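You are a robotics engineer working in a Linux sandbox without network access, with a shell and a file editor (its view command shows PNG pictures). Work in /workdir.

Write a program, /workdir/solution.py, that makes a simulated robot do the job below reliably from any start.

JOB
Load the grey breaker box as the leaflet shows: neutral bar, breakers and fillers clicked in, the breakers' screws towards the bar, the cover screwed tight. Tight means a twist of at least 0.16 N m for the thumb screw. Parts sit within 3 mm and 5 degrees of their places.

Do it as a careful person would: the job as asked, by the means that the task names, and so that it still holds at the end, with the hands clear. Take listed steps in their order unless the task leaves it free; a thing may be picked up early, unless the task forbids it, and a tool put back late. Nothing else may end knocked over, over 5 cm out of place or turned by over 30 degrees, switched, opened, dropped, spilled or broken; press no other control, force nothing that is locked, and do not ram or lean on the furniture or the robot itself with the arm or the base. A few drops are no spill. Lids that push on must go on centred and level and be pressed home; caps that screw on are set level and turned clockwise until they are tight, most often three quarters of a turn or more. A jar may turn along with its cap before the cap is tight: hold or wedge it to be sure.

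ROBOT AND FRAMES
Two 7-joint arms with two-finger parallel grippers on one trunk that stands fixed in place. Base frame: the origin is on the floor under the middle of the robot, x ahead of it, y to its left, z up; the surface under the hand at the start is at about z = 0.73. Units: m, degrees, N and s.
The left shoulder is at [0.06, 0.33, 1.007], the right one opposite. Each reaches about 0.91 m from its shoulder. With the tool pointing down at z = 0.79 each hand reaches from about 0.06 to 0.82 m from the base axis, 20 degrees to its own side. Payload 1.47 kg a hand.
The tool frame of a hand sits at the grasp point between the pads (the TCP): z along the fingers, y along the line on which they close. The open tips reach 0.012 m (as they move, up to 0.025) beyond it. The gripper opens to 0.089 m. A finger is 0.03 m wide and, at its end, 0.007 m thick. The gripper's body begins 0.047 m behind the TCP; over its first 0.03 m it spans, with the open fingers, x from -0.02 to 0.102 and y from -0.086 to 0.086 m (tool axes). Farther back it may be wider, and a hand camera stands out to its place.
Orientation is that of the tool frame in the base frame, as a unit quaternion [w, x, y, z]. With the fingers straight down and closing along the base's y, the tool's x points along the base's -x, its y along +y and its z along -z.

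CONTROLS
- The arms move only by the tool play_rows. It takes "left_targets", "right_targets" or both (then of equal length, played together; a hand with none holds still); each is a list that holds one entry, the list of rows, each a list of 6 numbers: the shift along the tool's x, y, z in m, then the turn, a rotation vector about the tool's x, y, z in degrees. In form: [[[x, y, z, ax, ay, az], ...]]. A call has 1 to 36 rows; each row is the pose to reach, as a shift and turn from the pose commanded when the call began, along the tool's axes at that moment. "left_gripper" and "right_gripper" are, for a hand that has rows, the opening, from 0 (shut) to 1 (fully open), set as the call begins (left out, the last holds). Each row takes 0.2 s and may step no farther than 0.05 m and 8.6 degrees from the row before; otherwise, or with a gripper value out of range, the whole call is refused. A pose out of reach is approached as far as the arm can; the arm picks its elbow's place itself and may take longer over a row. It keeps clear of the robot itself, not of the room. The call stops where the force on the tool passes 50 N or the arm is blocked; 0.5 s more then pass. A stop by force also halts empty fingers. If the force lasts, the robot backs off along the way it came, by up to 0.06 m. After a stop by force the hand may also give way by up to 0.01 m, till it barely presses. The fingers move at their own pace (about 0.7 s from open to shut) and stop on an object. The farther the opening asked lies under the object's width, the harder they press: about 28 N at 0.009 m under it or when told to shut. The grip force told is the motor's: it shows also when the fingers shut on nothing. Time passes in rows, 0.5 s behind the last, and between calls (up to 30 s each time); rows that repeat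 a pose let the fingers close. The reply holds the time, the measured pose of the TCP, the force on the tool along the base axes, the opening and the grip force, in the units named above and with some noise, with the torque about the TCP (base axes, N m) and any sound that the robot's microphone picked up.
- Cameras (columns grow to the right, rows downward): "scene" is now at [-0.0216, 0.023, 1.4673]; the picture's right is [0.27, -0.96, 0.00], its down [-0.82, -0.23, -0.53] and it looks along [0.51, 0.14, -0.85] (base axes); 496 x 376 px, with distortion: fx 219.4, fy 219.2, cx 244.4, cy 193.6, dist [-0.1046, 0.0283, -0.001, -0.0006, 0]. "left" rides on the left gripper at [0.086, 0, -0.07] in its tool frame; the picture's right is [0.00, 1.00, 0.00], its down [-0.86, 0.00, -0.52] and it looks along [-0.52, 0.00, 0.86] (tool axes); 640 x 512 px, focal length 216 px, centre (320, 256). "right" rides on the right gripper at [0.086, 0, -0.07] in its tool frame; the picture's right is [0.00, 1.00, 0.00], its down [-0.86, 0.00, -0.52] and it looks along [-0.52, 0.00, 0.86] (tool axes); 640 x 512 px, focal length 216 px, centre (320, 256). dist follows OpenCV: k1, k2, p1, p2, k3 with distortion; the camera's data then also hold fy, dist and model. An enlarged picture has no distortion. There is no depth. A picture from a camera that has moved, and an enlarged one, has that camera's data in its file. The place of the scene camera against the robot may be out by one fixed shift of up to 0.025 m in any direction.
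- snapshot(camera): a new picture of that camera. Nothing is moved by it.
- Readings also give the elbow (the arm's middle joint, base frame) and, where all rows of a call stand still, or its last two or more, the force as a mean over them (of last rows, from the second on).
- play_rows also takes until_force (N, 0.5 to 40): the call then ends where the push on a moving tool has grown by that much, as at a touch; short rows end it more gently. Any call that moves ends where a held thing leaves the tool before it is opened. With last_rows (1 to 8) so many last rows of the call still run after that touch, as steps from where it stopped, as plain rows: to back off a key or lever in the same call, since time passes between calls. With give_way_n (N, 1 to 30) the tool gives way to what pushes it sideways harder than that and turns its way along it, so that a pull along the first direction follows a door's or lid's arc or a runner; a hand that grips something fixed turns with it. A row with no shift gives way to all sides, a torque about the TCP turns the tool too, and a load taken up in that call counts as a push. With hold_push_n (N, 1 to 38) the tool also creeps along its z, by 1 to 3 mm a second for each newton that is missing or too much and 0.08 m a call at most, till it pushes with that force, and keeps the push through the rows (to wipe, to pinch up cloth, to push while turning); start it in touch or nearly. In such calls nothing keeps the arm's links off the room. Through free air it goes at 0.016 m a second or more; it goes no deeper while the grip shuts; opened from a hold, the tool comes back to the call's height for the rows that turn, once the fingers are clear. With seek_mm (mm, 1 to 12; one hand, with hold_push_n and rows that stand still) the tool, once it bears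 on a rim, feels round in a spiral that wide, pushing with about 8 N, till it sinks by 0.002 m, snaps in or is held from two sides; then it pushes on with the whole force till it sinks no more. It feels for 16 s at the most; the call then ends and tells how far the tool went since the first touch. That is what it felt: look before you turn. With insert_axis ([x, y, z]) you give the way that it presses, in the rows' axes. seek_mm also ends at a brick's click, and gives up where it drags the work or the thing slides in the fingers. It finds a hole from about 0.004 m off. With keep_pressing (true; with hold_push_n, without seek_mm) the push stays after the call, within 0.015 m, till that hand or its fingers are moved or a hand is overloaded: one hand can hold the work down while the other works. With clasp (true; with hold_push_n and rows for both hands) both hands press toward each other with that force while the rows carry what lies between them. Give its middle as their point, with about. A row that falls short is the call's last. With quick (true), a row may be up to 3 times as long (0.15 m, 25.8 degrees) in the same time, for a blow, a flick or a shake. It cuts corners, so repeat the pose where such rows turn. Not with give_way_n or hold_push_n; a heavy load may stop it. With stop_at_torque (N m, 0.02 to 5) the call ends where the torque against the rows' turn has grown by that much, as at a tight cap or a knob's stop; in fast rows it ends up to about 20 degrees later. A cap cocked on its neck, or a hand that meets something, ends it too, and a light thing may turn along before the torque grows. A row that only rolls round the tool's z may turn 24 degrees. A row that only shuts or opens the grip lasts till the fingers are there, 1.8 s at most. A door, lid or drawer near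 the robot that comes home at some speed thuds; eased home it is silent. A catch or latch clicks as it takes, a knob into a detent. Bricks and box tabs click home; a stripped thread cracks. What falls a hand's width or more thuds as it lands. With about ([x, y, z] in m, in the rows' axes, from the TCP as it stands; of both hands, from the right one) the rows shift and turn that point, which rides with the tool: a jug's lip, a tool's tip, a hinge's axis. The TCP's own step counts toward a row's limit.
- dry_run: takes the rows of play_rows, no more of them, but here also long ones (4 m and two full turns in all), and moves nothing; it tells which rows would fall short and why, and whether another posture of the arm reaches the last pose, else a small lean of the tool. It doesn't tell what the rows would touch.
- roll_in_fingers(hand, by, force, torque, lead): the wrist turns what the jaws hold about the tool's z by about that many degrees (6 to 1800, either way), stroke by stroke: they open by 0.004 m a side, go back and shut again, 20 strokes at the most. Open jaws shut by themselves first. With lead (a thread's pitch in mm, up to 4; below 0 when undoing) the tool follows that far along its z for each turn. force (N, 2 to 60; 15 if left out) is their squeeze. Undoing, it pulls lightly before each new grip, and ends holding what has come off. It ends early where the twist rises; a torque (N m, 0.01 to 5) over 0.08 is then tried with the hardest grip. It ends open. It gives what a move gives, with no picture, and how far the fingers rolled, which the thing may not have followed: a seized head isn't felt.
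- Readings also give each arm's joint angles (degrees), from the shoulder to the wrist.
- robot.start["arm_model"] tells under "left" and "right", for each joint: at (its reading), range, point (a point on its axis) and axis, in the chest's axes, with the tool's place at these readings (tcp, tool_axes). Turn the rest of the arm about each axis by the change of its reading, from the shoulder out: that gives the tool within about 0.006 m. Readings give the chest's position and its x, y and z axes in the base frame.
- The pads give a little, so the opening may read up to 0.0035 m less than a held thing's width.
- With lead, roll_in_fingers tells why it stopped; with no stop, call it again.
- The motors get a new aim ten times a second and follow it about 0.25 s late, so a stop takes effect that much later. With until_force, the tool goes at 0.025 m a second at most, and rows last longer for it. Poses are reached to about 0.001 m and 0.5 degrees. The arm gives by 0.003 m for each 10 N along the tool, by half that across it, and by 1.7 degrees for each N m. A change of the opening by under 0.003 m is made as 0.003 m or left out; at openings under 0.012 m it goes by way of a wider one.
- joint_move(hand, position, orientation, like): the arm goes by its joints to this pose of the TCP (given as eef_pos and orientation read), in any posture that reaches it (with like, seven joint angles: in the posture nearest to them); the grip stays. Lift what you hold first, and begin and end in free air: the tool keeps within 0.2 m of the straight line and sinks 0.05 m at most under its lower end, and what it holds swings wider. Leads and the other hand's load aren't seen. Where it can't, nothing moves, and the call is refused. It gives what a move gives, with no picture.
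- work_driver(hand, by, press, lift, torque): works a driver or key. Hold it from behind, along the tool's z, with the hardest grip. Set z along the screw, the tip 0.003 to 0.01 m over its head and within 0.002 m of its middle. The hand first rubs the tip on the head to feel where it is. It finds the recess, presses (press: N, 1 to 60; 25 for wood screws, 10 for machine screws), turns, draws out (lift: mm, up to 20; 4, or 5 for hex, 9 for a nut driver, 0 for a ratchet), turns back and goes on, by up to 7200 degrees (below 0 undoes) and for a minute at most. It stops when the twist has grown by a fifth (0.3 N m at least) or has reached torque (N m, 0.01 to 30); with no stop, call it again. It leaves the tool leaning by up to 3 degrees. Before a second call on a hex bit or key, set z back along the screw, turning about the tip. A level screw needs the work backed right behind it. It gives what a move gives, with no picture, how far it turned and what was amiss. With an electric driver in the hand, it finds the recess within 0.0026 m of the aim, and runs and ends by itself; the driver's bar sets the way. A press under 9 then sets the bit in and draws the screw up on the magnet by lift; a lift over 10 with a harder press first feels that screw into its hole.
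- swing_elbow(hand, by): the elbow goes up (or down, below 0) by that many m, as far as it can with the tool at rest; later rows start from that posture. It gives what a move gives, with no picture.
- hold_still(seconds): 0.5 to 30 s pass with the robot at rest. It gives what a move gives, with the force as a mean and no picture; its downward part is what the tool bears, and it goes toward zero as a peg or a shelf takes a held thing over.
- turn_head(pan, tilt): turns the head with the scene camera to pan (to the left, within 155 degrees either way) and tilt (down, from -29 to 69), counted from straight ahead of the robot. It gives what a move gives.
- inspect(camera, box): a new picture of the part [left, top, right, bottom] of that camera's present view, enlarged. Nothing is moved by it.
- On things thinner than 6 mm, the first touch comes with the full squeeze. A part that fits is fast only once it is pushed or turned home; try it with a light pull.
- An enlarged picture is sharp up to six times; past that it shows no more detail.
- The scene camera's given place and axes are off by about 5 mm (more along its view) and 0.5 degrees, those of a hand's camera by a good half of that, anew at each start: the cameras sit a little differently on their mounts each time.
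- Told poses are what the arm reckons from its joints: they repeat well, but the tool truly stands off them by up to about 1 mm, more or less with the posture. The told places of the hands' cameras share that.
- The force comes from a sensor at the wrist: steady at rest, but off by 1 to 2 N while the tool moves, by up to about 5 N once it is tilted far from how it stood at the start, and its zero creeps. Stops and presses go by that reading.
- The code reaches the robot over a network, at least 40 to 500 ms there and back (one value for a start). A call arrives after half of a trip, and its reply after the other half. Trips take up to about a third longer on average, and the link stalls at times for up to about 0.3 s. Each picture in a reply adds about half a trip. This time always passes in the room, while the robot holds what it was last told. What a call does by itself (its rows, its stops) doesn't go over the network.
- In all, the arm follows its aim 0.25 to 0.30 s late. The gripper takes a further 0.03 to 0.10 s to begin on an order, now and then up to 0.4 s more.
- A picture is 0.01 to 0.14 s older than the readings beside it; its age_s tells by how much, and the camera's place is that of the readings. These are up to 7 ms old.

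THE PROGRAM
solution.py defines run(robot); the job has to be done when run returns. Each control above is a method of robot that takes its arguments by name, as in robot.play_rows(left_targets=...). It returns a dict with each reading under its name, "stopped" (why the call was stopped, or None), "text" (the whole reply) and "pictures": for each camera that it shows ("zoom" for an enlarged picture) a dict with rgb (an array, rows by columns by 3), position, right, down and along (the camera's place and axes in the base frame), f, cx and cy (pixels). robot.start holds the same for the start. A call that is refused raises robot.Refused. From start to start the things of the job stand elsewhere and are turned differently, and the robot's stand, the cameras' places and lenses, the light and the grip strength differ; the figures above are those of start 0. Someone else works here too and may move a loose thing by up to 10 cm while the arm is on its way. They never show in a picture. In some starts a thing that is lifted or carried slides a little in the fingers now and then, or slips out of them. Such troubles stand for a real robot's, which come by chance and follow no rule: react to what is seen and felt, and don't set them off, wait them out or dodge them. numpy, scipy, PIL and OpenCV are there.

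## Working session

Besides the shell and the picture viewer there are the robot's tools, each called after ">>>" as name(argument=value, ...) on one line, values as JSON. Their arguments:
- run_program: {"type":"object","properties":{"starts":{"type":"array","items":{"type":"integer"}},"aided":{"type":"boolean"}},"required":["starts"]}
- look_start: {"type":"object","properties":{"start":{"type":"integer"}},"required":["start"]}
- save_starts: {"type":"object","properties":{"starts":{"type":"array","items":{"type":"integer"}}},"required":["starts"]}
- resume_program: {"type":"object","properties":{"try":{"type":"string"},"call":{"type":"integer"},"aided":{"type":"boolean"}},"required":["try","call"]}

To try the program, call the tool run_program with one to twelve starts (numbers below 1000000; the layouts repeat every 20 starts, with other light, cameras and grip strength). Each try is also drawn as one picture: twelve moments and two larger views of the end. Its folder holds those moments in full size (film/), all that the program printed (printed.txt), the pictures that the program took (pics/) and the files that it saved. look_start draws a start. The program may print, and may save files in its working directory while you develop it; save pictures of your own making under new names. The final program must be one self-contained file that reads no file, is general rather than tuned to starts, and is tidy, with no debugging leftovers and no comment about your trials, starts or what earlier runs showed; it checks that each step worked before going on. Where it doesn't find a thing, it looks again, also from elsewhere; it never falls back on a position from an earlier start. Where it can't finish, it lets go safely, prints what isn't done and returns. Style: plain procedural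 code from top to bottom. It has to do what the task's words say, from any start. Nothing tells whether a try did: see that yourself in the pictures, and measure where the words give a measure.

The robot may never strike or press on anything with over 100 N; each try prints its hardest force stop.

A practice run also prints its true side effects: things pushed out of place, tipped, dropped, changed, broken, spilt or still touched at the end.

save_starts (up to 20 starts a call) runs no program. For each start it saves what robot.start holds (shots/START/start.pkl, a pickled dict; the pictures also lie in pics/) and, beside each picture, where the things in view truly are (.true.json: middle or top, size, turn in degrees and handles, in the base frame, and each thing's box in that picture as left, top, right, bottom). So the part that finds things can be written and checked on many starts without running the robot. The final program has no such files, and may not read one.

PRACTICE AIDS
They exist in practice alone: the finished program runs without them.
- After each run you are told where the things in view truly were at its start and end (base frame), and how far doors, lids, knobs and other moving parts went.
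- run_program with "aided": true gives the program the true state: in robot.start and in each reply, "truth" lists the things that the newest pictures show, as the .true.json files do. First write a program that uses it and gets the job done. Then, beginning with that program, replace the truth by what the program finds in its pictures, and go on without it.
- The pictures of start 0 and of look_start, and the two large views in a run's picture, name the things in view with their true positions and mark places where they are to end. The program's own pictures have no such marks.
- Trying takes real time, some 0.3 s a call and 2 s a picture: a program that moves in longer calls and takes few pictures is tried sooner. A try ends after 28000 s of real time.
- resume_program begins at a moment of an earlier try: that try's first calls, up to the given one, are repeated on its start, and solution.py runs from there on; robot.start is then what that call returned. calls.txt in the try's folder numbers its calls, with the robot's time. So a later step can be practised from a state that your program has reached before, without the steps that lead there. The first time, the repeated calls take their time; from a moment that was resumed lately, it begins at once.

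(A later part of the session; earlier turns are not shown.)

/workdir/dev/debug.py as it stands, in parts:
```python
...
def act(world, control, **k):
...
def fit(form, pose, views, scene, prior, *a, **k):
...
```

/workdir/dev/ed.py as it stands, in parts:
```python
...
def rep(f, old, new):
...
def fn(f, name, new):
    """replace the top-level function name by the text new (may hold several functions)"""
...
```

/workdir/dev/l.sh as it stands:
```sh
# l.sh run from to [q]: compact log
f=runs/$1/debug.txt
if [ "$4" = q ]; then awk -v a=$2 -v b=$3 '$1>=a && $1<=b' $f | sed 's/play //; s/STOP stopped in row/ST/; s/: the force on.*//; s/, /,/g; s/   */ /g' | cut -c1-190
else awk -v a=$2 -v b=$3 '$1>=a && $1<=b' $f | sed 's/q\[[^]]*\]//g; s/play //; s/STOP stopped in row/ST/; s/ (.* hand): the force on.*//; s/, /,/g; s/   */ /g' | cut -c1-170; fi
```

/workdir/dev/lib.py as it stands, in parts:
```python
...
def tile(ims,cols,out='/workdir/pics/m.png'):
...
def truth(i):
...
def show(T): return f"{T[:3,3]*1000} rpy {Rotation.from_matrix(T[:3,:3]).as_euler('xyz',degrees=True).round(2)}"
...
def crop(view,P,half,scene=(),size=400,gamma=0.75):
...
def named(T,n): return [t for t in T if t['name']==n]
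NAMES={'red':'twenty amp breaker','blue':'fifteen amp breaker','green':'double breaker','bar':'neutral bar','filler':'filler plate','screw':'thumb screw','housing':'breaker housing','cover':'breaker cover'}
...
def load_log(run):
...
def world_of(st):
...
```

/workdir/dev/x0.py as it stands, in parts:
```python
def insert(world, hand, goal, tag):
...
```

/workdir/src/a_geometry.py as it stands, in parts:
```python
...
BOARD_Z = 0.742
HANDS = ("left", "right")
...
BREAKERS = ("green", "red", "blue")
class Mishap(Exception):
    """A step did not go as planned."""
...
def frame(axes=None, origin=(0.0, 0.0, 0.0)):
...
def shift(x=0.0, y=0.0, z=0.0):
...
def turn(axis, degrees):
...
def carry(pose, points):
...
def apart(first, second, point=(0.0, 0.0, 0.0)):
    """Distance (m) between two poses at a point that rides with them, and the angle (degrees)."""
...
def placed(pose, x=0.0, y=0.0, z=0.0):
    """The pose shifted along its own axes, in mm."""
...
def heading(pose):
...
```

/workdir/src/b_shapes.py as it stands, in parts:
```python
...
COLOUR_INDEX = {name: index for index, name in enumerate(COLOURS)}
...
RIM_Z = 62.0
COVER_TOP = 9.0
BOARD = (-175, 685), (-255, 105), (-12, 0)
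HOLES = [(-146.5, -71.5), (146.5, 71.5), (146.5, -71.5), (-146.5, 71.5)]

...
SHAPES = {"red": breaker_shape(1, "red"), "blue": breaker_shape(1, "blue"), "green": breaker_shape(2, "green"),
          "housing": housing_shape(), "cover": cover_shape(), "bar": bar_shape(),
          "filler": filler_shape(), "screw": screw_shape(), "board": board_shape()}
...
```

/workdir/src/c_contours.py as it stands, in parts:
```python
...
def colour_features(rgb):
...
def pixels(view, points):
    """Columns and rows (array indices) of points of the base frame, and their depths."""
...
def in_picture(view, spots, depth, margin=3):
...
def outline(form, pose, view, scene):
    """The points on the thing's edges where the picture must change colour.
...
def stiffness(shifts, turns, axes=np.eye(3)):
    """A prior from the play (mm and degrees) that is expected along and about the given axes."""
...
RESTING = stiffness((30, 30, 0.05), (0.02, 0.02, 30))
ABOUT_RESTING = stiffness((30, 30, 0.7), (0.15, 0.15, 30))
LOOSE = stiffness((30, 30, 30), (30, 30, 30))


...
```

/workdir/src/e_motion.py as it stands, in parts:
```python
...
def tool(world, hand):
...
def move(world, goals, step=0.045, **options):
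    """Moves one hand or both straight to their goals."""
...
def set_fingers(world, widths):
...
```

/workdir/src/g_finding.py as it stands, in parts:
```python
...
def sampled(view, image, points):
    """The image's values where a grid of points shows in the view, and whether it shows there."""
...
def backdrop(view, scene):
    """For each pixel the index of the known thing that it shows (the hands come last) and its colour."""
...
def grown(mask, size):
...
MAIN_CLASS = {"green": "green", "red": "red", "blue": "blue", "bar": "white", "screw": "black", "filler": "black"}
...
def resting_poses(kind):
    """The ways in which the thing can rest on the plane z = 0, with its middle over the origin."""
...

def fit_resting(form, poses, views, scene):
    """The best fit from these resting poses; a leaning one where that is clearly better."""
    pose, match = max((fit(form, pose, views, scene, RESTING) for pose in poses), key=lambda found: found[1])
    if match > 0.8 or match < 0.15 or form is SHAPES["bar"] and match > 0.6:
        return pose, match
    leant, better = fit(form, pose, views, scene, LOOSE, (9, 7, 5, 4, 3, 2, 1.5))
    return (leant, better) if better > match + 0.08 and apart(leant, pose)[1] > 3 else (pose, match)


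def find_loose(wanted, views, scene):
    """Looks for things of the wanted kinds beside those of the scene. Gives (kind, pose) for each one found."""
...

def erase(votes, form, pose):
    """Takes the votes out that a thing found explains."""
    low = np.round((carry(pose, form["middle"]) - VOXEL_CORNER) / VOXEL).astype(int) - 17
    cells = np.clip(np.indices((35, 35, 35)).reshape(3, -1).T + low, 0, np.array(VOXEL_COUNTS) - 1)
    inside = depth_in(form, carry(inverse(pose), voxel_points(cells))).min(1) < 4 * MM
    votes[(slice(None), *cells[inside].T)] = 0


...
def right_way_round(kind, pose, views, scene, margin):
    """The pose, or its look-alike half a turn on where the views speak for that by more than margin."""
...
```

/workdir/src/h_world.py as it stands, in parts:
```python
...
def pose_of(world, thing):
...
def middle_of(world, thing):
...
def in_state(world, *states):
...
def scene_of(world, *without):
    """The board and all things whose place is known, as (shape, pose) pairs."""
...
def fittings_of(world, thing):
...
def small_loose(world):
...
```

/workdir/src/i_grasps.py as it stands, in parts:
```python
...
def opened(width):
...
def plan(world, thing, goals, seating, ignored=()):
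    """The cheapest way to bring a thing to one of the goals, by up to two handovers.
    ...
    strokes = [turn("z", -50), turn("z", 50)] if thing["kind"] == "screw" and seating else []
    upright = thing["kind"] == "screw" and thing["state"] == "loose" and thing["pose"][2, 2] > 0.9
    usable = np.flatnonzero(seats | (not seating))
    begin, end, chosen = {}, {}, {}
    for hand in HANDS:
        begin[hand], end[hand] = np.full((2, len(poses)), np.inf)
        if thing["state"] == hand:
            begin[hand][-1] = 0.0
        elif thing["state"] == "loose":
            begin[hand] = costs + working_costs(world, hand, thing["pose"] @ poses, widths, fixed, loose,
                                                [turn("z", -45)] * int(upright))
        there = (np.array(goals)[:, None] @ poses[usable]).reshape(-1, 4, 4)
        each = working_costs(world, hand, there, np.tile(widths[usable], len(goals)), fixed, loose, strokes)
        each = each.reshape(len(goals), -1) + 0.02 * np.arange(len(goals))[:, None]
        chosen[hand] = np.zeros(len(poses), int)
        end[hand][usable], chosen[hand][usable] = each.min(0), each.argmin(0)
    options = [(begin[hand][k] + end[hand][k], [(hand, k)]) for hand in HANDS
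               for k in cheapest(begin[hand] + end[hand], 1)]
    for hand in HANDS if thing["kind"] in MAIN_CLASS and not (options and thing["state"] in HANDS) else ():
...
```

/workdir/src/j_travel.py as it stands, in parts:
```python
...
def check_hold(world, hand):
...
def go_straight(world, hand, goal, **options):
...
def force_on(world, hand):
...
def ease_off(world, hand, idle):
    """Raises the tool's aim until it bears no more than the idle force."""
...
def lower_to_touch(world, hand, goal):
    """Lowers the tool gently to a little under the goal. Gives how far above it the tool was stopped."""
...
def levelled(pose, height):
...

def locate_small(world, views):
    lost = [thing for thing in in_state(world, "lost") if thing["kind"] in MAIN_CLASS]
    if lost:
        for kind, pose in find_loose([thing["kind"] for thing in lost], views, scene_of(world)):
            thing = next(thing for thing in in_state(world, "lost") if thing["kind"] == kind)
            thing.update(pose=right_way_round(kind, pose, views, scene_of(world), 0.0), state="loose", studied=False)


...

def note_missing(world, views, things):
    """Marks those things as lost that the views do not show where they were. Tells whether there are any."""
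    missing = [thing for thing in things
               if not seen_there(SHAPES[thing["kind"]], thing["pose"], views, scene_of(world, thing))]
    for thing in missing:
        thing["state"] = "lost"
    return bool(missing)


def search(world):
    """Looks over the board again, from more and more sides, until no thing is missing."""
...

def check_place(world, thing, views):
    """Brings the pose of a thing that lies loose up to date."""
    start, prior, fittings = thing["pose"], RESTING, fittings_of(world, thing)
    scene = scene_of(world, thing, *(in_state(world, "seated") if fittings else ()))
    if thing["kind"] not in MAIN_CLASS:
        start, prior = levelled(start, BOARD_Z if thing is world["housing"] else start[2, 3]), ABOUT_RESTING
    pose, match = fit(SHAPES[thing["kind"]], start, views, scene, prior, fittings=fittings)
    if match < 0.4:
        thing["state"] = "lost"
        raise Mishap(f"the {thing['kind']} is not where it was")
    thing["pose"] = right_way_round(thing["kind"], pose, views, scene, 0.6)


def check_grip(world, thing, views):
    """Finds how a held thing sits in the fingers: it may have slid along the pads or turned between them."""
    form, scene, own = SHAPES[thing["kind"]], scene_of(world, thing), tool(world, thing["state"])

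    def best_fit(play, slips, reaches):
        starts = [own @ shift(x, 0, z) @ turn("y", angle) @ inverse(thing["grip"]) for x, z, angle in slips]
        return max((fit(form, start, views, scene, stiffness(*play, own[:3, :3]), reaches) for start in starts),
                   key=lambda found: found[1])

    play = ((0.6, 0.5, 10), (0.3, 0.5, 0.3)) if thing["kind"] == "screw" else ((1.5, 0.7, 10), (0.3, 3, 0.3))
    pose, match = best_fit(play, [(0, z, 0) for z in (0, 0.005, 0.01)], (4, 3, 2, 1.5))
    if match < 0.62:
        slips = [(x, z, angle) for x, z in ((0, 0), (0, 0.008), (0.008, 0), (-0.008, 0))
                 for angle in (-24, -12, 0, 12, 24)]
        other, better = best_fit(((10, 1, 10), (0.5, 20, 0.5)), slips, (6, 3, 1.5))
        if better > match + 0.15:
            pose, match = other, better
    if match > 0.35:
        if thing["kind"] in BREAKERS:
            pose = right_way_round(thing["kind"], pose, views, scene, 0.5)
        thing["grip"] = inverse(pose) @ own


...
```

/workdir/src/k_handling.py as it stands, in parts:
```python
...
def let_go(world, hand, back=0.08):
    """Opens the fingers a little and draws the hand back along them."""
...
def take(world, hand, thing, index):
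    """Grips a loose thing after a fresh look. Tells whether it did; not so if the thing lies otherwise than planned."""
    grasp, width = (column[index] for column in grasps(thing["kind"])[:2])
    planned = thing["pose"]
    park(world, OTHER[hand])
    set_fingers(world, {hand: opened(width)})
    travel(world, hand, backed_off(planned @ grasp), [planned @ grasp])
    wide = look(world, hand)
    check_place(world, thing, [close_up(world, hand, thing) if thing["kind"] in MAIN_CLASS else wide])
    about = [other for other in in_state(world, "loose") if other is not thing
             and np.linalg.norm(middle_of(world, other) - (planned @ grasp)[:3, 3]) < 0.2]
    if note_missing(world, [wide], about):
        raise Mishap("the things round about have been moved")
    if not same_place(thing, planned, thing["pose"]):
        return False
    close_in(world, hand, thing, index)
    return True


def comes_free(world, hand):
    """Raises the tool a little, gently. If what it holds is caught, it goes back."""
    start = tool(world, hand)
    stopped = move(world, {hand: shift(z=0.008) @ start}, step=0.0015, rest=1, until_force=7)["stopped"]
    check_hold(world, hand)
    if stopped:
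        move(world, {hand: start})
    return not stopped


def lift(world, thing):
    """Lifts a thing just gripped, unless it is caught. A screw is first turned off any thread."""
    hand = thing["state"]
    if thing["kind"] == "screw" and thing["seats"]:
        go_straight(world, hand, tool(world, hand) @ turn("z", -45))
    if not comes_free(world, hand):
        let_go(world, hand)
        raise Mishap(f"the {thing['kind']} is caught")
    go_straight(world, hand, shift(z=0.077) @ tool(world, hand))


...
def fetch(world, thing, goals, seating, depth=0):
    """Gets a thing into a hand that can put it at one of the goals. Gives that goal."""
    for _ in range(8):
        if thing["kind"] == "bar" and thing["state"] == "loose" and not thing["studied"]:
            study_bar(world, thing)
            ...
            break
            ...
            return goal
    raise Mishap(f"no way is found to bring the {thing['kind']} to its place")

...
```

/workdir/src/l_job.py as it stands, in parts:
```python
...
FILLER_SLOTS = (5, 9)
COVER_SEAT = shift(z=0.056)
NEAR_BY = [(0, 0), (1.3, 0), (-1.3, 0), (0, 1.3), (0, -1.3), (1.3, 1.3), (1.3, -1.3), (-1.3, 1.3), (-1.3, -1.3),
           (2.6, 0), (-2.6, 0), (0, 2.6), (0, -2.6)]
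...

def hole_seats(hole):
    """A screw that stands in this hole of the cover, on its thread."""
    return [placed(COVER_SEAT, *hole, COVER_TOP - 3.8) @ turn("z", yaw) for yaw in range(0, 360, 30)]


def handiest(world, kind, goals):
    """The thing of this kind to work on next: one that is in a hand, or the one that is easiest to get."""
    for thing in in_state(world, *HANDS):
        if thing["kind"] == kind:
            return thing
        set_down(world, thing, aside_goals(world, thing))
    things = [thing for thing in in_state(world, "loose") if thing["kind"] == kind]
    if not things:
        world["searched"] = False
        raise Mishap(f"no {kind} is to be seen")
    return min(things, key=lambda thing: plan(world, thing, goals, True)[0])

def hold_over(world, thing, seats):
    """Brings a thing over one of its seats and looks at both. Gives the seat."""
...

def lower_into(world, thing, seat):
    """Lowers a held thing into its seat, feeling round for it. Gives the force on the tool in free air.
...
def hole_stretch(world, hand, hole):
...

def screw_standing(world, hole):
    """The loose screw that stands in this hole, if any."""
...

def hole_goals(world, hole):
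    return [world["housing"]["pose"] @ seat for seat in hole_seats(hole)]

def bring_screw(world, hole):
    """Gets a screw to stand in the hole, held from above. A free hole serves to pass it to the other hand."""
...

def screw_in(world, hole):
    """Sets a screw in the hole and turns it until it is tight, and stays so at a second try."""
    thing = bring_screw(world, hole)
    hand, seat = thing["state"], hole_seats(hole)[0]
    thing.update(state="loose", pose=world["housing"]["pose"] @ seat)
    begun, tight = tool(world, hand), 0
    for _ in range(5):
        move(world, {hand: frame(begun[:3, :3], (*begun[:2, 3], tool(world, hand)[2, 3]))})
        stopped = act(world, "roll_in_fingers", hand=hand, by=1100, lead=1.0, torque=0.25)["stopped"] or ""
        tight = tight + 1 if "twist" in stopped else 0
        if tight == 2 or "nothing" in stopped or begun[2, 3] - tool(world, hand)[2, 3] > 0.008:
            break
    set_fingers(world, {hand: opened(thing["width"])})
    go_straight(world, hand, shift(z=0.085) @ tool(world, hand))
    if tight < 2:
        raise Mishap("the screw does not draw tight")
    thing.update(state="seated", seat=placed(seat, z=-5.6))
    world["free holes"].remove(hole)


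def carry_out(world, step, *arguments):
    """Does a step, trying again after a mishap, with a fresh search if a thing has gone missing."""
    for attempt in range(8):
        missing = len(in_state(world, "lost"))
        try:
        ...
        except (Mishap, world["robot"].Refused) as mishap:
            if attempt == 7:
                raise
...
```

```bash
cd /workdir; python - <<'E'
import sys; sys.path.insert(0,'/workdir/dev')
from lib import *
for i in range(20):
    T=truth(i); print(i,[(k[:3],[round(t['tilt']) for t in named(T,NAMES[k])]) for k in ('bar','green','red','blue','filler','screw')])
E
head -30 runs/021_start58/debug.txt | grep -v '#' | cut -c1-150; grep -n "SEARCH" runs/021_start5[4569]/debug.txt | head -40
```

```text
0 [('bar', [90]), ('gre', [90]), ('red', [0, 90, 90]), ('blu', [0, 90, 0]), ('fil', [0, 0]), ('scr', [0, 0, 0, 0])]
1 [('bar', [90]), ('gre', [90]), ('red', [0, 90, 90]), ('blu', [0, 90, 90]), ('fil', [0, 0]), ('scr', [0, 0, 0, 0])]
2 [('bar', [90]), ('gre', [90]), ('red', [0, 88, 0]), ('blu', [0, 90, 0]), ('fil', [0, 0]), ('scr', [0, 0, 0, 0])]
3 [('bar', [90]), ('gre', [90]), ('red', [0, 90, 0]), ('blu', [0, 90, 0]), ('fil', [0, 0]), ('scr', [0, 0, 0, 0])]
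4 [('bar', [90]), ('gre', [90]), ('red', [0, 90, 0]), ('blu', [0, 0, 90]), ('fil', [0, 0]), ('scr', [0, 0, 0, 0])]
5 [('bar', [90]), ('gre', [90]), ('red', [0, 76, 90]), ('blu', [90, 90, 90]), ('fil', [0, 0]), ('scr', [0, 0, 0, 0])]
6 [('bar', [90]), ('gre', [90]), ('red', [0, 90, 0]), ('blu', [0, 0, 90]), ('fil', [0, 0]), ('scr', [0, 0, 0, 0])]
7 [('bar', [90]), ('gre', [90]), ('red', [0, 81, 0]), ('blu', [90, 90, 0]), ('fil', [0, 0]), ('scr', [0, 0, 0, 0])]
8 [('bar', [90]), ('gre', [90]), ('red', [0, 90, 0]), ('blu', [0, 0, 90]), ('fil', [0, 0]), ('scr', [0, 0, 0, 0])]
9 [('bar', [90]), ('gre', [90]), ('red', [0, 90, 90]), ('blu', [0, 90, 90]), ('fil', [0, 0]), ('scr', [0, 0, 0, 0])]
10 [('bar', [90]), ('gre', [90]), ('red', [0, 90, 0]), ('blu', [0, 90, 0]), ('fil', [0, 0]), ('scr', [0, 0, 0, 0])]
11 [('bar', [90]), ('gre', [90]), ('red', [0, 90, 90]), ('blu', [0, 90, 0]), ('fil', [0, 0]), ('scr', [0, 0, 0, 0])]
12 [('bar', [90]), ('gre', [90]), ('red', [0, 0, 90]), ('blu', [0, 0, 0]), ('fil', [0, 0]), ('scr', [0, 0, 0, 0])]
13 [('bar', [90]), ('gre', [90]), ('red', [0, 90, 90]), ('blu', [0, 90, 90]), ('fil', [0, 0]), ('scr', [0, 0, 0, 0])]
14 [('bar', [90]), ('gre', [90]), ('red', [0, 90, 90]), ('blu', [0, 90, 0]), ('fil', [0, 0]), ('scr', [0, 0, 0, 0])]
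15 [('bar', [90]), ('gre', [90]), ('red', [0, 90, 0]), ('blu', [90, 90, 0]), ('fil', [0, 0]), ('scr', [0, 0, 0, 0])]
16 [('bar', [90]), ('gre', [90]), ('red', [90, 90, 90]), ('blu', [0, 90, 0]), ('fil', [0, 0]), ('scr', [0, 0, 0, 0])]
17 [('bar', [90]), ('gre', [90]), ('red', [0, 90, 90]), ('blu', [90, 90, 0]), ('fil', [0, 0]), ('scr', [0, 0, 0, 0])]
18 [('bar', [90]), ('gre', [90]), ('red', [0, 90, 0]), ('blu', [90, 0, 0]), ('fil', [0, 0]), ('scr', [0, 0, 0, 0])]
19 [('bar', [90]), ('gre', [90]), ('red', [0, 90, 90]), ('blu', [0, 0, 0]), ('fil', [0, 0]), ('scr', [0, 0, 0, 0])]
   0.0 SURVEY
  40.8 PULL_HOUSING
  40.8 CLICK_IN bar
  40.8    plan bar loose inf [] 
  40.8 HOLD_OVER bar [401.8, 317.1, 755.6] [130.7, -0.3, -156.2]
  40.8 STUDY_BAR bar [401.8, 317.1, 755.6] [130.7, -0.3, -156.2]
  93.7     fit bar [18, 19] 0.49 [-0.3, -0.2, 0.0, -0.0, -0.0, -0.3] 
  93.7     way bar [0.0, 0.0] 
  93.7     way bar [0.0, 0.0] FLIPPED
  93.7    plan bar loose inf [] 
  93.7 MAKE_WAY bar [396.7, 328.0, 745.2] [-49.3, -0.3, -156.5] True 1
  93.7    plan bar loose inf [] 1
  93.7    plan bar loose inf [] 1
runs/021_start54/debug.txt:12:  41.7 SEARCH
runs/021_start54/debug.txt:426: 665.8 SEARCH
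runs/021_start54/debug.txt:447: 706.2 SEARCH
runs/021_start54/debug.txt:468: 747.0 SEARCH
runs/021_start54/debug.txt:489: 787.9 SEARCH
runs/021_start54/debug.txt:511: 829.7 SEARCH
runs/021_start54/debug.txt:532: 870.7 SEARCH
runs/021_start54/debug.txt:554: 912.8 SEARCH
runs/021_start55/debug.txt:294: 520.4 SEARCH
runs/021_start55/debug.txt:314: 564.9 SEARCH
runs/021_start55/debug.txt:334: 608.6 SEARCH
runs/021_start55/debug.txt:618:1276.5 SEARCH
runs/021_start56/debug.txt:534: 870.4 SEARCH
runs/021_start56/debug.txt:566: 931.7 SEARCH
runs/021_start59/debug.txt:196: 314.8 SEARCH
runs/021_start59/debug.txt:676:1334.7 SEARCH
runs/021_start59/debug.txt:697:1399.5 SEARCH
runs/021_start59/debug.txt:718:1462.3 SEARCH
runs/021_start59/debug.txt:739:1525.8 SEARCH
runs/021_start59/debug.txt:761:1592.5 SEARCH
runs/021_start59/debug.txt:783:1657.8 SEARCH
```

```bash
cd /workdir; cp -r src /tmp/src_021; python - <<'E'
import sys; sys.path.insert(0,'/workdir/dev')
from ed import *
G,C,J,K,L='src/g_finding.py','src/c_contours.py','src/j_travel.py','src/k_handling.py','src/l_job.py'
fn(G,'fit_resting','''def fit_resting(form, poses, views, scene):
    """The best fit from these resting poses; a leaning one where that is clearly better."""
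    pose, match = max((fit(form, pose, views, scene, RESTING) for pose in poses), key=lambda found: found[1])
    bar = form is SHAPES["bar"]
    if match > (0.6 if bar else 0.8) or match < 0.15:
        return pose, match
    play = stiffness((30, 30, 30), (0.02 if bar else 30, 30, 30), pose[:3, :3])
    leant, better = fit(form, pose, views, scene, play, (9, 7, 5, 4, 3, 2, 1.5))
    return (leant, better) if better > match + 0.08 and apart(leant, pose)[1] > 3 else (pose, match)
''')
rep(C,'LOOSE = stiffness((30, 30, 30), (30, 30, 30))\n','')
E
cat dev/ed.py; grep -n LOOSE src/*.py dev/debug.py
cat > dev/t22.py <<'E'
from lib import *
V,marks,final=load_log('021_start58')
w=world_of(V[18]['state']); bar=[t for t in w['things'] if t['kind']=='bar'][0]
sc=scene_of(w,bar)
print(show(bar['pose']))
F=find_loose(['bar'],V[:18],sc)
for k,p in F: print(k,show(p), fit(SHAPES['bar'],p,V[:18],sc,RESTING)[1], fit(SHAPES['bar'],p,V[18:20],sc,RESTING)[1])
print([ (t['centre'],t['yaw']) for t in named(truth(58),'neutral bar')])
p=F[0][1]
m=carry(p,SHAPES['bar']['middle'])
for lie in resting_poses('bar'):
    P=shift(*m[:2],BOARD_Z)@turn('z',heading(p))@lie
    for vs in (V[:18],V[18:20]):
        Q,q=fit(SHAPES['bar'],P,vs,sc,RESTING); print('%.2f'%q,carry(Q,SHAPES['bar']['middle']),end='  ')
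    print()
E
cd dev; python t22.py
```

```text
import re
def rep(f, old, new):
    p='/workdir/src/'+f; s=open(p).read(); assert s.count(old)==1,(f,s.count(old),old[:60]); open(p,'w').write(s.replace(old,new))
def fn(f, name, new):
    """replace the top-level function name by the text new (may hold several functions)"""
    p='/workdir/src/'+f; s=open(p).read()
    m=re.search(r'^def %s\(.*?(?=^\S|\Z)'%name, s, re.S|re.M)
    start=m.start(); m2=re.compile(r'\n\n\n(?=\S)|\n\Z').search(s,start)
    new=new.strip('\n')
    open(p,'w').write(s[:start]+new+s[m2.start():] if new else s[:start-3]+s[m2.start():])
src/c_contours.py:147:LOOSE = stiffness((30, 30, 30), (30, 30, 30))
src/g_finding.py:178:    leant, better = fit(form, pose, views, scene, LOOSE, (9, 7, 5, 4, 3, 2, 1.5))
[401.822  317.115  755.6122] rpy [ 130.72   -0.26 -156.18]
bar [402.8176 314.459  741.5706] rpy [  94.34    0.23 -156.43] 0.6466277653825536 0.25356047024740874
[([0.399, 0.322, 0.747], 24.0)]
0.17 [0.3986 0.3186 0.751 ]  0.25 [0.3985 0.3215 0.751 ]  
0.32 [0.3991 0.3202 0.747 ]  0.53 [0.3984 0.3233 0.747 ]  
0.26 [0.4056 0.3211 0.751 ]  0.42 [0.4003 0.322  0.751 ]  Traceback (most recent call last):
  File "<stdin>", line 4, in <module>
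  File "/workdir/dev/ed.py", line 6, in fn
    p='/workdir/src/'+f; s=open(p).read()
                           ~~~~^^^
FileNotFoundError: [Errno 2] No such file or directory: '/workdir/src/src/g_finding.py'
```

```bash
cd /workdir/dev; cat >> t22.py <<'E'
P=shift(.399,.322,BOARD_Z)@turn('z',24)@resting_poses('bar')[1]
vs=[v for v in V[:20] if in_picture(v,*pixels(v,carry(P,SHAPES['bar']['middle'])),30)]
print([v['id'] for v in vs])
vs=sorted(vs,key=lambda v:-v['f']/np.linalg.norm(v['camera'][:3,3]-P[:3,3]))[:8]
tile([crop(v,carry(P,SHAPES['bar']['middle']),0.07,[(SHAPES['bar'],P)]+sc[:1]) for v in vs],4)
E
python t22.py | tail -1
```

```text
[0, 1, 2, 3, 4, 5, 6, 7, 8, 10, 12, 14, 16, 18, 19]
```

View /workdir/pics/m.png

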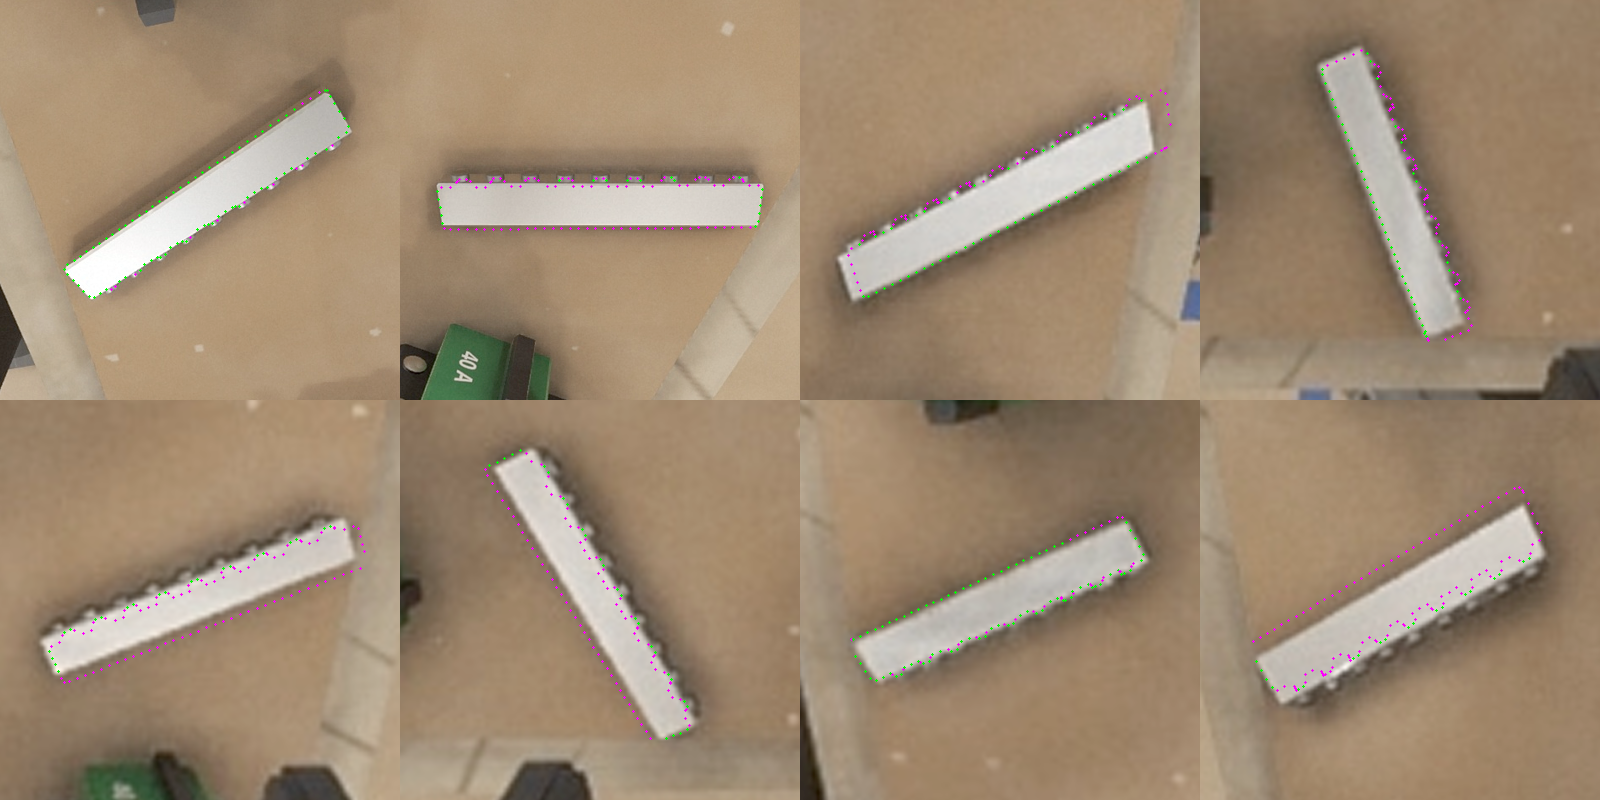

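```bash
cd /workdir/dev; cat >> lib.py <<'E'
def remount(V,st):
    for v in V: v['camera']=v['told']@st['mounts'][v['hand']]
E
sed -i "s/^sc=scene_of(w,bar)/sc=scene_of(w,bar); remount(V,w); print({h:show(m) for h,m in w['mounts'].items()})/" t22.py; python t22.py
```

```text
{'left': '[ 0.8153  1.8029 -7.0038] rpy [0.06 0.07 0.29]', 'right': '[ 1.7941  2.4243 -7.7162] rpy [-0.02  0.11 -0.08]'}
[401.822  317.115  755.6122] rpy [ 130.72   -0.26 -156.18]
bar [402.2193 314.5586 746.9997] rpy [  90.     -0.   -156.37] 0.7966622185717693 0.5313873095028856
[([0.399, 0.322, 0.747], 24.0)]
0.23 [0.4003 0.3207 0.751 ]  0.25 [0.3985 0.3215 0.751 ]  
0.80 [0.3986 0.3228 0.747 ]  0.53 [0.3984 0.3233 0.747 ]  
0.33 [0.402 0.322 0.751]  0.42 [0.4003 0.322  0.751 ]  
[0, 1, 2, 3, 4, 5, 6, 7, 8, 10, 12, 14, 16, 18, 19]
```

View /workdir/pics/m.png

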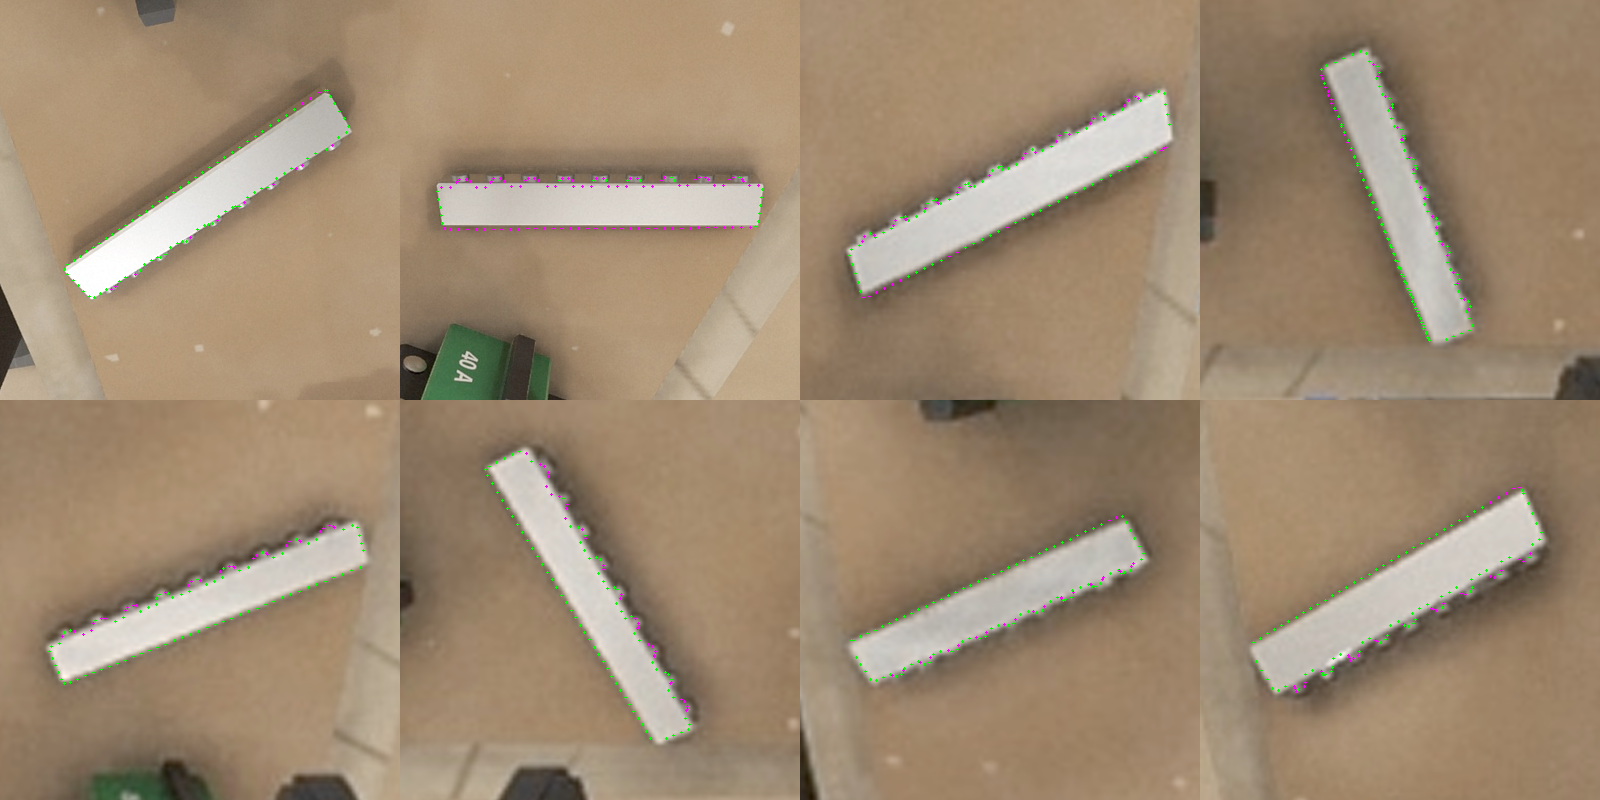

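```bash
cd /workdir; python - <<'E'
import sys; sys.path.insert(0,'/workdir/dev')
from ed import *
G,C,J,K,L='g_finding.py','c_contours.py','j_travel.py','k_handling.py','l_job.py'
fn(G,'fit_resting','''def fit_resting(form, poses, views, scene):
    """The best fit from these resting poses; a leaning one where that is clearly better."""
    pose, match = max((fit(form, pose, views, scene, RESTING) for pose in poses), key=lambda found: found[1])
    bar = form is SHAPES["bar"]
    if match > (0.6 if bar else 0.8) or match < 0.15:
        return pose, match
    play = stiffness((30, 30, 30), (0.02 if bar else 30, 30, 30), pose[:3, :3])
    leant, better = fit(form, pose, views, scene, play, (9, 7, 5, 4, 3, 2, 1.5))
    return (leant, better) if better > match + 0.08 and apart(leant, pose)[1] > 3 else (pose, match)
''')
rep(C,'LOOSE = stiffness((30, 30, 30), (30, 30, 30))\n','')
E
cat runs/017*/debug.txt runs/02[01]*/debug.txt | grep -a "  fit " | grep -v quick | python -c "
import sys,re,collections,numpy as np
D=collections.defaultdict(list)
for l in sys.stdin:
    m=re.search(r'fit (\w+) \[([^\]]*)\] ([\d.]+)',l); D[m[1],m[2].count(',')+1].append(float(m[3]))
for k,v in sorted(D.items()): print(k,len(v),np.sort(v)[:9],np.median(v))
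"
```

```text
('bar', 1) 20 [0.7  0.7  0.7  0.72 0.74 0.76 0.77 0.77 0.78] 0.79
('bar', 2) 57 [0.05 0.05 0.05 0.05 0.05 0.05 0.05 0.05 0.06] 0.08
('blue', 1) 72 [0.49 0.56 0.58 0.59 0.6  0.65 0.65 0.65 0.65] 0.82
('cover', 1) 4 [0.74 0.76 0.76 0.78] 0.76
('cover', 2) 36 [0.56 0.63 0.65 0.67 0.67 0.67 0.68 0.68 0.68] 0.72
('filler', 1) 13 [0.67 0.68 0.7  0.7  0.73 0.73 0.78 0.84 0.84] 0.78
('green', 1) 19 [0.52 0.53 0.62 0.63 0.67 0.68 0.68 0.69 0.7 ] 0.71
('housing', 1) 4 [0.61 0.62 0.63 0.68] 0.625
('housing', 2) 281 [0.29 0.52 0.55 0.55 0.55 0.56 0.56 0.56 0.57] 0.67
('red', 1) 61 [0.46 0.47 0.49 0.59 0.6  0.6  0.61 0.62 0.63] 0.77
('screw', 1) 365 [0.04 0.07 0.08 0.57 0.62 0.64 0.65 0.65 0.66] 0.89
('screw', 2) 18 [0.02 0.02 0.02 0.02 0.02 0.02 0.03 0.03 0.03] 0.03
```

```bash
cd /workdir; grep -a -A3 "STUDY_BAR" runs/017*/debug.txt runs/021*/debug.txt >/dev/null; for f in runs/017*/debug.txt runs/021*/debug.txt; do awk '/STUDY_BAR/{p=1} p&&/fit bar/{printf "%s ", $6; p=0}' $f; done; echo; grep -a "fit housing" runs/021*/debug.txt | awk '$7<0.56' | cut -c1-120 | head; sh dev/l.sh 021_start59 1190 1400 | grep -v "#" | head -30
```

```text
0.70 0.71 0.82 0.74 0.63 0.61 0.69 0.80 0.53 0.83 0.82 0.69 0.77 0.77 0.58 0.66 0.66 0.73 0.76 0.49 0.84 
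runs/021_start59/debug.txt: 651.1     fit housing [72, 73] 0.52 [1.0, 0.9, 0.4, -0.0, -0.0, 0.1] 
runs/021_start59/debug.txt:1334.7     fit housing [95] 0.13 [-0.4, 0.1, -0.0, -0.0, 0.0, -0.0] quick
runs/021_start59/debug.txt:1399.5     fit housing [115] 0.13 [-0.3, -0.2, 0.0, -0.0, 0.0, 0.0] quick
runs/021_start59/debug.txt:1462.3     fit housing [135] 0.14 [-0.1, 0.2, -0.0, 0.0, 0.0, 0.1] quick
runs/021_start59/debug.txt:1525.8     fit housing [155] 0.13 [-0.3, -0.1, 0.0, 0.0, 0.0, 0.1] quick
runs/021_start59/debug.txt:1592.5     fit housing [175] 0.14 [-0.1, -0.1, -0.0, -0.0, 0.0, 0.1] quick
runs/021_start59/debug.txt:1657.8     fit housing [195] 0.14 [-0.3, -0.1, 0.0, 0.0, 0.0, 0.1] quick
runs/021_start59/debug.txt:1721.4     fit housing [215] 0.14 [-0.3, 0.0, 0.0, -0.0, 0.0, 0.1] quick
1192.8 plan screw right 0.1 [('r',60)] 
1197.6 grip [94] 0.00
1197.6 GRIP CHANGED [-3.2,2.1,-0.5,8.2,12.2,0.1]
1197.6 fit housing [93,94] 0.66 [0.2,0.3,0.6,0.2,-0.1,0.0] 
1197.6 plan screw right 0.4 [('r',60)] 
1197.6 LOWER_INTO screw [653.5,-240.2,888.6] [-7.6,-12.4,177.0]
1331.4 !!!! the screw does not draw tight
1331.4 SCREW_IN (-146.5,-71.5)
1331.4 plan screw loose 0.0 [('r',3)] 
1331.4 TAKE right screw [659.7,-244.2,803.5] [-0.0,-0.2,86.0] 3
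1334.7 fit screw [96] 0.94 [0.4,-0.6,0.0,0.0,-0.0,-0.0] 
1334.7 fit housing [95] 0.13 [-0.4,0.1,-0.0,-0.0,0.0,-0.0] quick
1334.7 !!!! the things round about have been moved
1334.7 SEARCH
1374.5 SCREW_IN (-146.5,-71.5)
1374.5 plan screw loose 0.1 [('r',3)] 
1374.5 TAKE right screw [660.1,-244.8,803.5] [-0.0,-0.2,86.0] 3
1399.5 fit screw [116] 0.93 [-0.1,-0.1,0.0,0.0,-0.0,-0.0] 
1399.5 fit housing [115] 0.13 [-0.3,-0.2,0.0,-0.0,0.0,0.0] quick
1399.5 !!!! the things round about have been moved
1399.5 SEARCH
```

```bash
cd /workdir; python - <<'E'
import sys; sys.path.insert(0,'/workdir/dev')
from ed import *
G,C,J,K,L,I,H='g_finding.py','c_contours.py','j_travel.py','k_handling.py','l_job.py','i_grasps.py','h_world.py'
fn(C,'seen_there','')
fn(J,'note_missing','''def refit(world, thing, start, views, prior, reaches=(6, 3, 1.5)):
    """Fits a loose thing to the views, the housing with all that is seated in it."""
    fittings = fittings_of(world, thing)
    scene = scene_of(world, thing, *(in_state(world, "seated") if fittings else ()))
    return fit(SHAPES[thing["kind"]], start, views, scene, prior, reaches, fittings)


def note_missing(world, views, things):
    """Marks those things as lost that the views ought to show well but do not. Tells whether there are any."""
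    missing = []
    for thing in things:
        form, pose, scene = SHAPES[thing["kind"]], thing["pose"], scene_of(world, thing)
        whole = [view for view in views if in_picture(view, *pixels(view, carry(pose, form["corners"]))).all()]
        if (sum(len(outline(form, pose, view, scene)[0]) for view in whole) > 40
                and refit(world, thing, pose, whole, stiffness((2, 2, 0.5), (0.2, 0.2, 2)), (3, 1.5))[1] < 0.3):
            missing.append(thing)
    for thing in missing:
        thing["state"] = "lost"
    return bool(missing)


def locate_on_cover(world, views):
    """Looks for lost screws in the free holes, and for screws and fillers that lie on the cover."""
    for hole in world["free holes"]:
        lost = [thing for thing in in_state(world, "lost") if thing["kind"] == "screw"]
        if lost and not screw_standing(world, hole):
            pose, match = refit(world, lost[0], hole_goals(world, hole)[0], views, stiffness((1, 1, 3), [0.02] * 3))
            if match > 0.5:
                lost[0].update(pose=pose, state="loose")
    for thing in in_state(world, "lost"):
        if MAIN_CLASS.get(thing["kind"]) == "black":
            face = placed(pose_of(world, world["cover"]), z=COVER_TOP)
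            pose, match = find_on_cover(thing["kind"], face, views, scene_of(world))
            if match > 0.5:
                thing.update(pose=pose, state="loose")
''')
rep(J,'''        locate_small(world, views)
        if not in_state(world, "lost"):''','''        if world["cover"]["state"] == "seated" and world["housing"]["state"] == "loose":
            locate_on_cover(world, views)
        locate_small(world, views)
        if not in_state(world, "lost"):''')
fn(J,'check_place','''def check_place(world, thing, views):
    """Brings the pose of a thing that lies loose up to date."""
    start, prior = thing["pose"], RESTING
    if thing["kind"] not in MAIN_CLASS:
        start, prior = levelled(start, BOARD_Z if thing is world["housing"] else start[2, 3]), ABOUT_RESTING
    pose, match = refit(world, thing, start, views, prior)
    if match < 0.35:
        thing["state"] = "lost"
        raise Mishap(f"the {thing['kind']} is not where it was")
    thing["pose"] = right_way_round(thing["kind"], pose, views, scene_of(world, thing), 0.6)
''')
rep(J,'''    play = ((0.6, 0.5, 10), (0.3, 0.5, 0.3)) if thing["kind"] == "screw" else ((1.5, 0.7, 10), (0.3, 3, 0.3))
''','''    by_head = thing["kind"] == "screw" and thing["seats"]
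    play = ((0.6, 0.5, 10), (0.3, 0.5, 0.3)) if by_head else ((1.5, 0.7, 10), (0.3, 3, 0.3))
''')
rep(J,'    if match < 0.62:\n','    if match < 0.62 and not by_head:\n')
rep(G,'''def erase(votes''','''def find_on_cover(kind, face, views, scene):
    """Looks for a black thing at the darkest spot over the cover's face. Gives its pose and match."""
    xs, ys = np.meshgrid(np.arange(-0.165, 0.166, 0.003), np.arange(-0.09, 0.091, 0.003))
    points, total = carry(face, np.dstack([xs, ys, np.full(xs.shape, 0.008)])), 0.0
    for view in views:
        pale = ~grown(~np.isin(backdrop(view, scene)[1], (COLOUR_INDEX["grey"], COLOUR_INDEX["white"])), 5)
        light = colour_features(view["rgb"].astype(np.float32))[..., 0]
        dark = pale & (light < np.median(light[pale] if pale.any() else light) - 0.5)
        values, shows = sampled(view, np.dstack([dark, pale]).astype(np.float32), points)
        total += values * shows[..., None]
    heat = gaussian_filter(total[..., 0] / (total[..., 1] + 1), 2)
    spot = points[np.unravel_index(heat.argmax(), heat.shape)]
    if heat.max() < 0.4:
        return face, 0.0
    near = sorted(views, key=lambda view: np.linalg.norm(view["camera"][:3, 3] - spot))[:5]
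    lies = resting_poses(kind)[kind == "screw":]
    poses = [shift(*spot[:2], face[2, 3]) @ turn("z", yaw) @ lie for lie in lies for yaw in range(0, 360, 30)]
    return fit_resting(SHAPES[kind], poses, near, scene)


def erase(votes''')
# holes belong with what is known
for name in ('hole_seats','screw_standing','hole_goals'): fn(L,name,'')
rep(L,'COVER_SEAT = shift(z=0.056)\n','')
rep('b_shapes.py','COVER_TOP = 9.0\n','COVER_TOP = 9.0\nCOVER_SEAT = shift(z=0.056)\n')
open('src/'+H,'a').write('''

def hole_seats(hole):
    """A screw that stands in this hole of the cover, on its thread."""
    return [placed(COVER_SEAT, *hole, COVER_TOP - 3.8) @ turn("z", yaw) for yaw in range(0, 360, 30)]


def hole_goals(world, hole):
    return [world["housing"]["pose"] @ seat for seat in hole_seats(hole)]


def screw_standing(world, hole):
    """The loose screw that stands in this hole, if any."""
    return next((thing for thing in in_state(world, "loose") if thing["kind"] == "screw"
                 and apart(thing["pose"], hole_goals(world, hole)[0])[0] < 0.008), None)
''')
rep(K,'''    about = [other for other in in_state(world, "loose") if other is not thing
             and np.linalg.norm(middle_of(world, other) - (planned @ grasp)[:3, 3]) < 0.2]
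    if note_missing(world, [wide], about):''','''    about = [other for other in small_loose(world) if other is not thing
             and np.linalg.norm(middle_of(world, other) - (planned @ grasp)[:3, 3]) < 0.2]
    if world["mishaps"] < 3 and note_missing(world, [wide], about):''')
fn(K,'comes_free','''def comes_free(world, hand, twist=0):
    """Raises the tool a little, gently, with a twist if need be. If what it holds is caught, it goes back."""
    start = tool(world, hand)
    raised = shift(z=0.008) @ start @ turn("z", twist)
    stopped = move(world, {hand: raised}, step=0.001, rest=1, until_force=6)["stopped"]
    check_hold(world, hand)
    if stopped:
        move(world, {hand: frame(tool(world, hand)[:3, :3], start[:3, 3])})
    return not stopped
''')
fn(K,'lift','''def lift(world, thing):
    """Lifts a thing just gripped, unless it is caught. A screw is turned off any thread as it goes."""
    hand, unscrew = thing["state"], thing["kind"] == "screw" and thing["seats"]
    if unscrew:
        go_straight(world, hand, tool(world, hand) @ turn("z", -45))
    if not comes_free(world, hand, -15 if unscrew else 0):
        let_go(world, hand)
        raise Mishap(f"the {thing['kind']} is caught")
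    go_straight(world, hand, shift(z=0.077) @ tool(world, hand))
''')
rep(K,'''    raise Mishap(f"no way is found''','''    if thing["state"] == "loose":
        thing["state"] = "lost"
    raise Mishap(f"no way is found''')
fn(L,'lower_into','''def thread_holds(world, hand):
    """Turns a screw forward a little and tugs at it. Tells whether a thread holds it; if not, turns it back."""
    go_straight(world, hand, tool(world, hand) @ turn("z", 45))
    if not comes_free(world, hand):
        return True
    go_straight(world, hand, tool(world, hand) @ turn("z", -45))
    return False


def lower_into(world, thing, seat):
    """Lowers a held thing into its seat, feeling round for it. Gives the force on the tool in free air.

    A breaker comes down a little aside from its neighbour.
    """
    hand, goal, screw = thing["state"], world["housing"]["pose"] @ seat, thing["kind"] == "screw"
    aside = 1.4 if thing["kind"] in BREAKERS else 0.0
    go_straight(world, hand, placed(goal, aside, 0, 80) @ thing["grip"])
    idle = force_on(world, hand)
    if not move(world, {hand: placed(goal, aside, 0, 13) @ thing["grip"]}, until_force=6)["stopped"]:
        for x, y in np.multiply(NEAR_BY[:10] if aside else NEAR_BY, 2 if screw else 1) + (aside / 4, 0):
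            go_straight(world, hand, placed(goal, x, y, 12) @ thing["grip"])
            height = lower_to_touch(world, hand, placed(goal, x, y) @ thing["grip"])
            ease_off(world, hand, idle)
            if thread_holds(world, hand) if screw else height < 0.003:
                return idle
    check_hold(world, hand)
    go_straight(world, hand, shift(z=0.085) @ goal @ thing["grip"])
    thing["seats"] = not screw
    raise Mishap(f"the {thing['kind']} does not go into its seat")
''')
fn(L,'bring_screw','''def stand_screw(world, thing, hole, for_good):
    """Leaves a screw standing in a hole; caught by the thread if it is to stay there."""
    seat = hold_over(world, thing, hole_seats(hole))
    hand = thing["state"]
    lower_into(world, thing, seat)
    if not for_good:
        go_straight(world, hand, tool(world, hand) @ turn("z", -45))
    let_go(world, hand)
    thing["pose"] = world["housing"]["pose"] @ seat


def bring_screw(world, hole):
    """Gets a screw to stand in the hole. A free hole serves to pass it to the other hand."""
    thing = handiest(world, "screw", hole_goals(world, hole))
    free = [other for other in world["free holes"] if other != hole and not screw_standing(world, other)]
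    if free and not plan(world, thing, hole_goals(world, hole), True)[1]:
        relay = min(free, key=lambda other: max(hole_stretch(world, hand, other) for hand in HANDS))
        thing = handiest(world, "screw", hole_goals(world, relay))
        stand_screw(world, thing, relay, False)
    stand_screw(world, thing, hole, True)
    return thing
''')
fn(L,'screw_in','''def screw_in(world, hole):
    """Sets a screw in the hole, grips it anew and turns it until it is tight, and stays so at a second try."""
    thing = screw_standing(world, hole) or bring_screw(world, hole)
    steps = plan(world, thing, hole_goals(world, hole), True)[1]
    if len(steps) != 1 or not take(world, steps[0][0], thing, steps[0][1]):
        raise Mishap("the screw in the hole cannot be gripped")
    hand, seat = thing["state"], hole_seats(hole)[0]
    thing["state"] = "loose"
    begun, tight = tool(world, hand), 0
    for _ in range(5):
        move(world, {hand: frame(begun[:3, :3], (*begun[:2, 3], tool(world, hand)[2, 3]))})
        stopped = act(world, "roll_in_fingers", hand=hand, by=1100, lead=1.0, torque=0.25)["stopped"] or ""
        tight = tight + 1 if "twist" in stopped else 0
        if tight == 2 or "nothing" in stopped or begun[2, 3] - tool(world, hand)[2, 3] > 0.008:
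            break
    set_fingers(world, {hand: opened(thing["width"])})
    go_straight(world, hand, shift(z=0.085) @ tool(world, hand))
    if tight < 2:
        raise Mishap("the screw does not draw tight")
    thing.update(state="seated", seat=placed(seat, z=-5.6))
    world["free holes"].remove(hole)
''')
rep(L,'''    for attempt in range(8):
        missing =''','''    for world["mishaps"] in range(8):
        missing =''')
rep(L,'if attempt == 7:','if world["mishaps"] == 7:')
rep(I,'[turn("z", -45)] * int(upright)','[turn("z", -60)] * int(upright)')
E
sed -n '/^def carry_out/,$p' src/l_job.py
```

```text
def carry_out(world, step, *arguments):
    """Does a step, trying again after a mishap, with a fresh search if a thing has gone missing."""
    for world["mishaps"] in range(8):
        missing = len(in_state(world, "lost"))
        try:
            if missing and not world["searched"]:
                search(world)
                missing = len(in_state(world, "lost"))
            if world["housing"]["state"] == "lost" or world["cover"]["state"] == "lost":
                world["searched"] = False
                raise Mishap("the housing or the cover is not to be seen")
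            return step(world, *arguments)
        except (Mishap, world["robot"].Refused) as mishap:
            if world["mishaps"] == 7:
                raise
            print(f"Trying again: {mishap}")
            world["searched"] &= len(in_state(world, "lost")) <= missing
```

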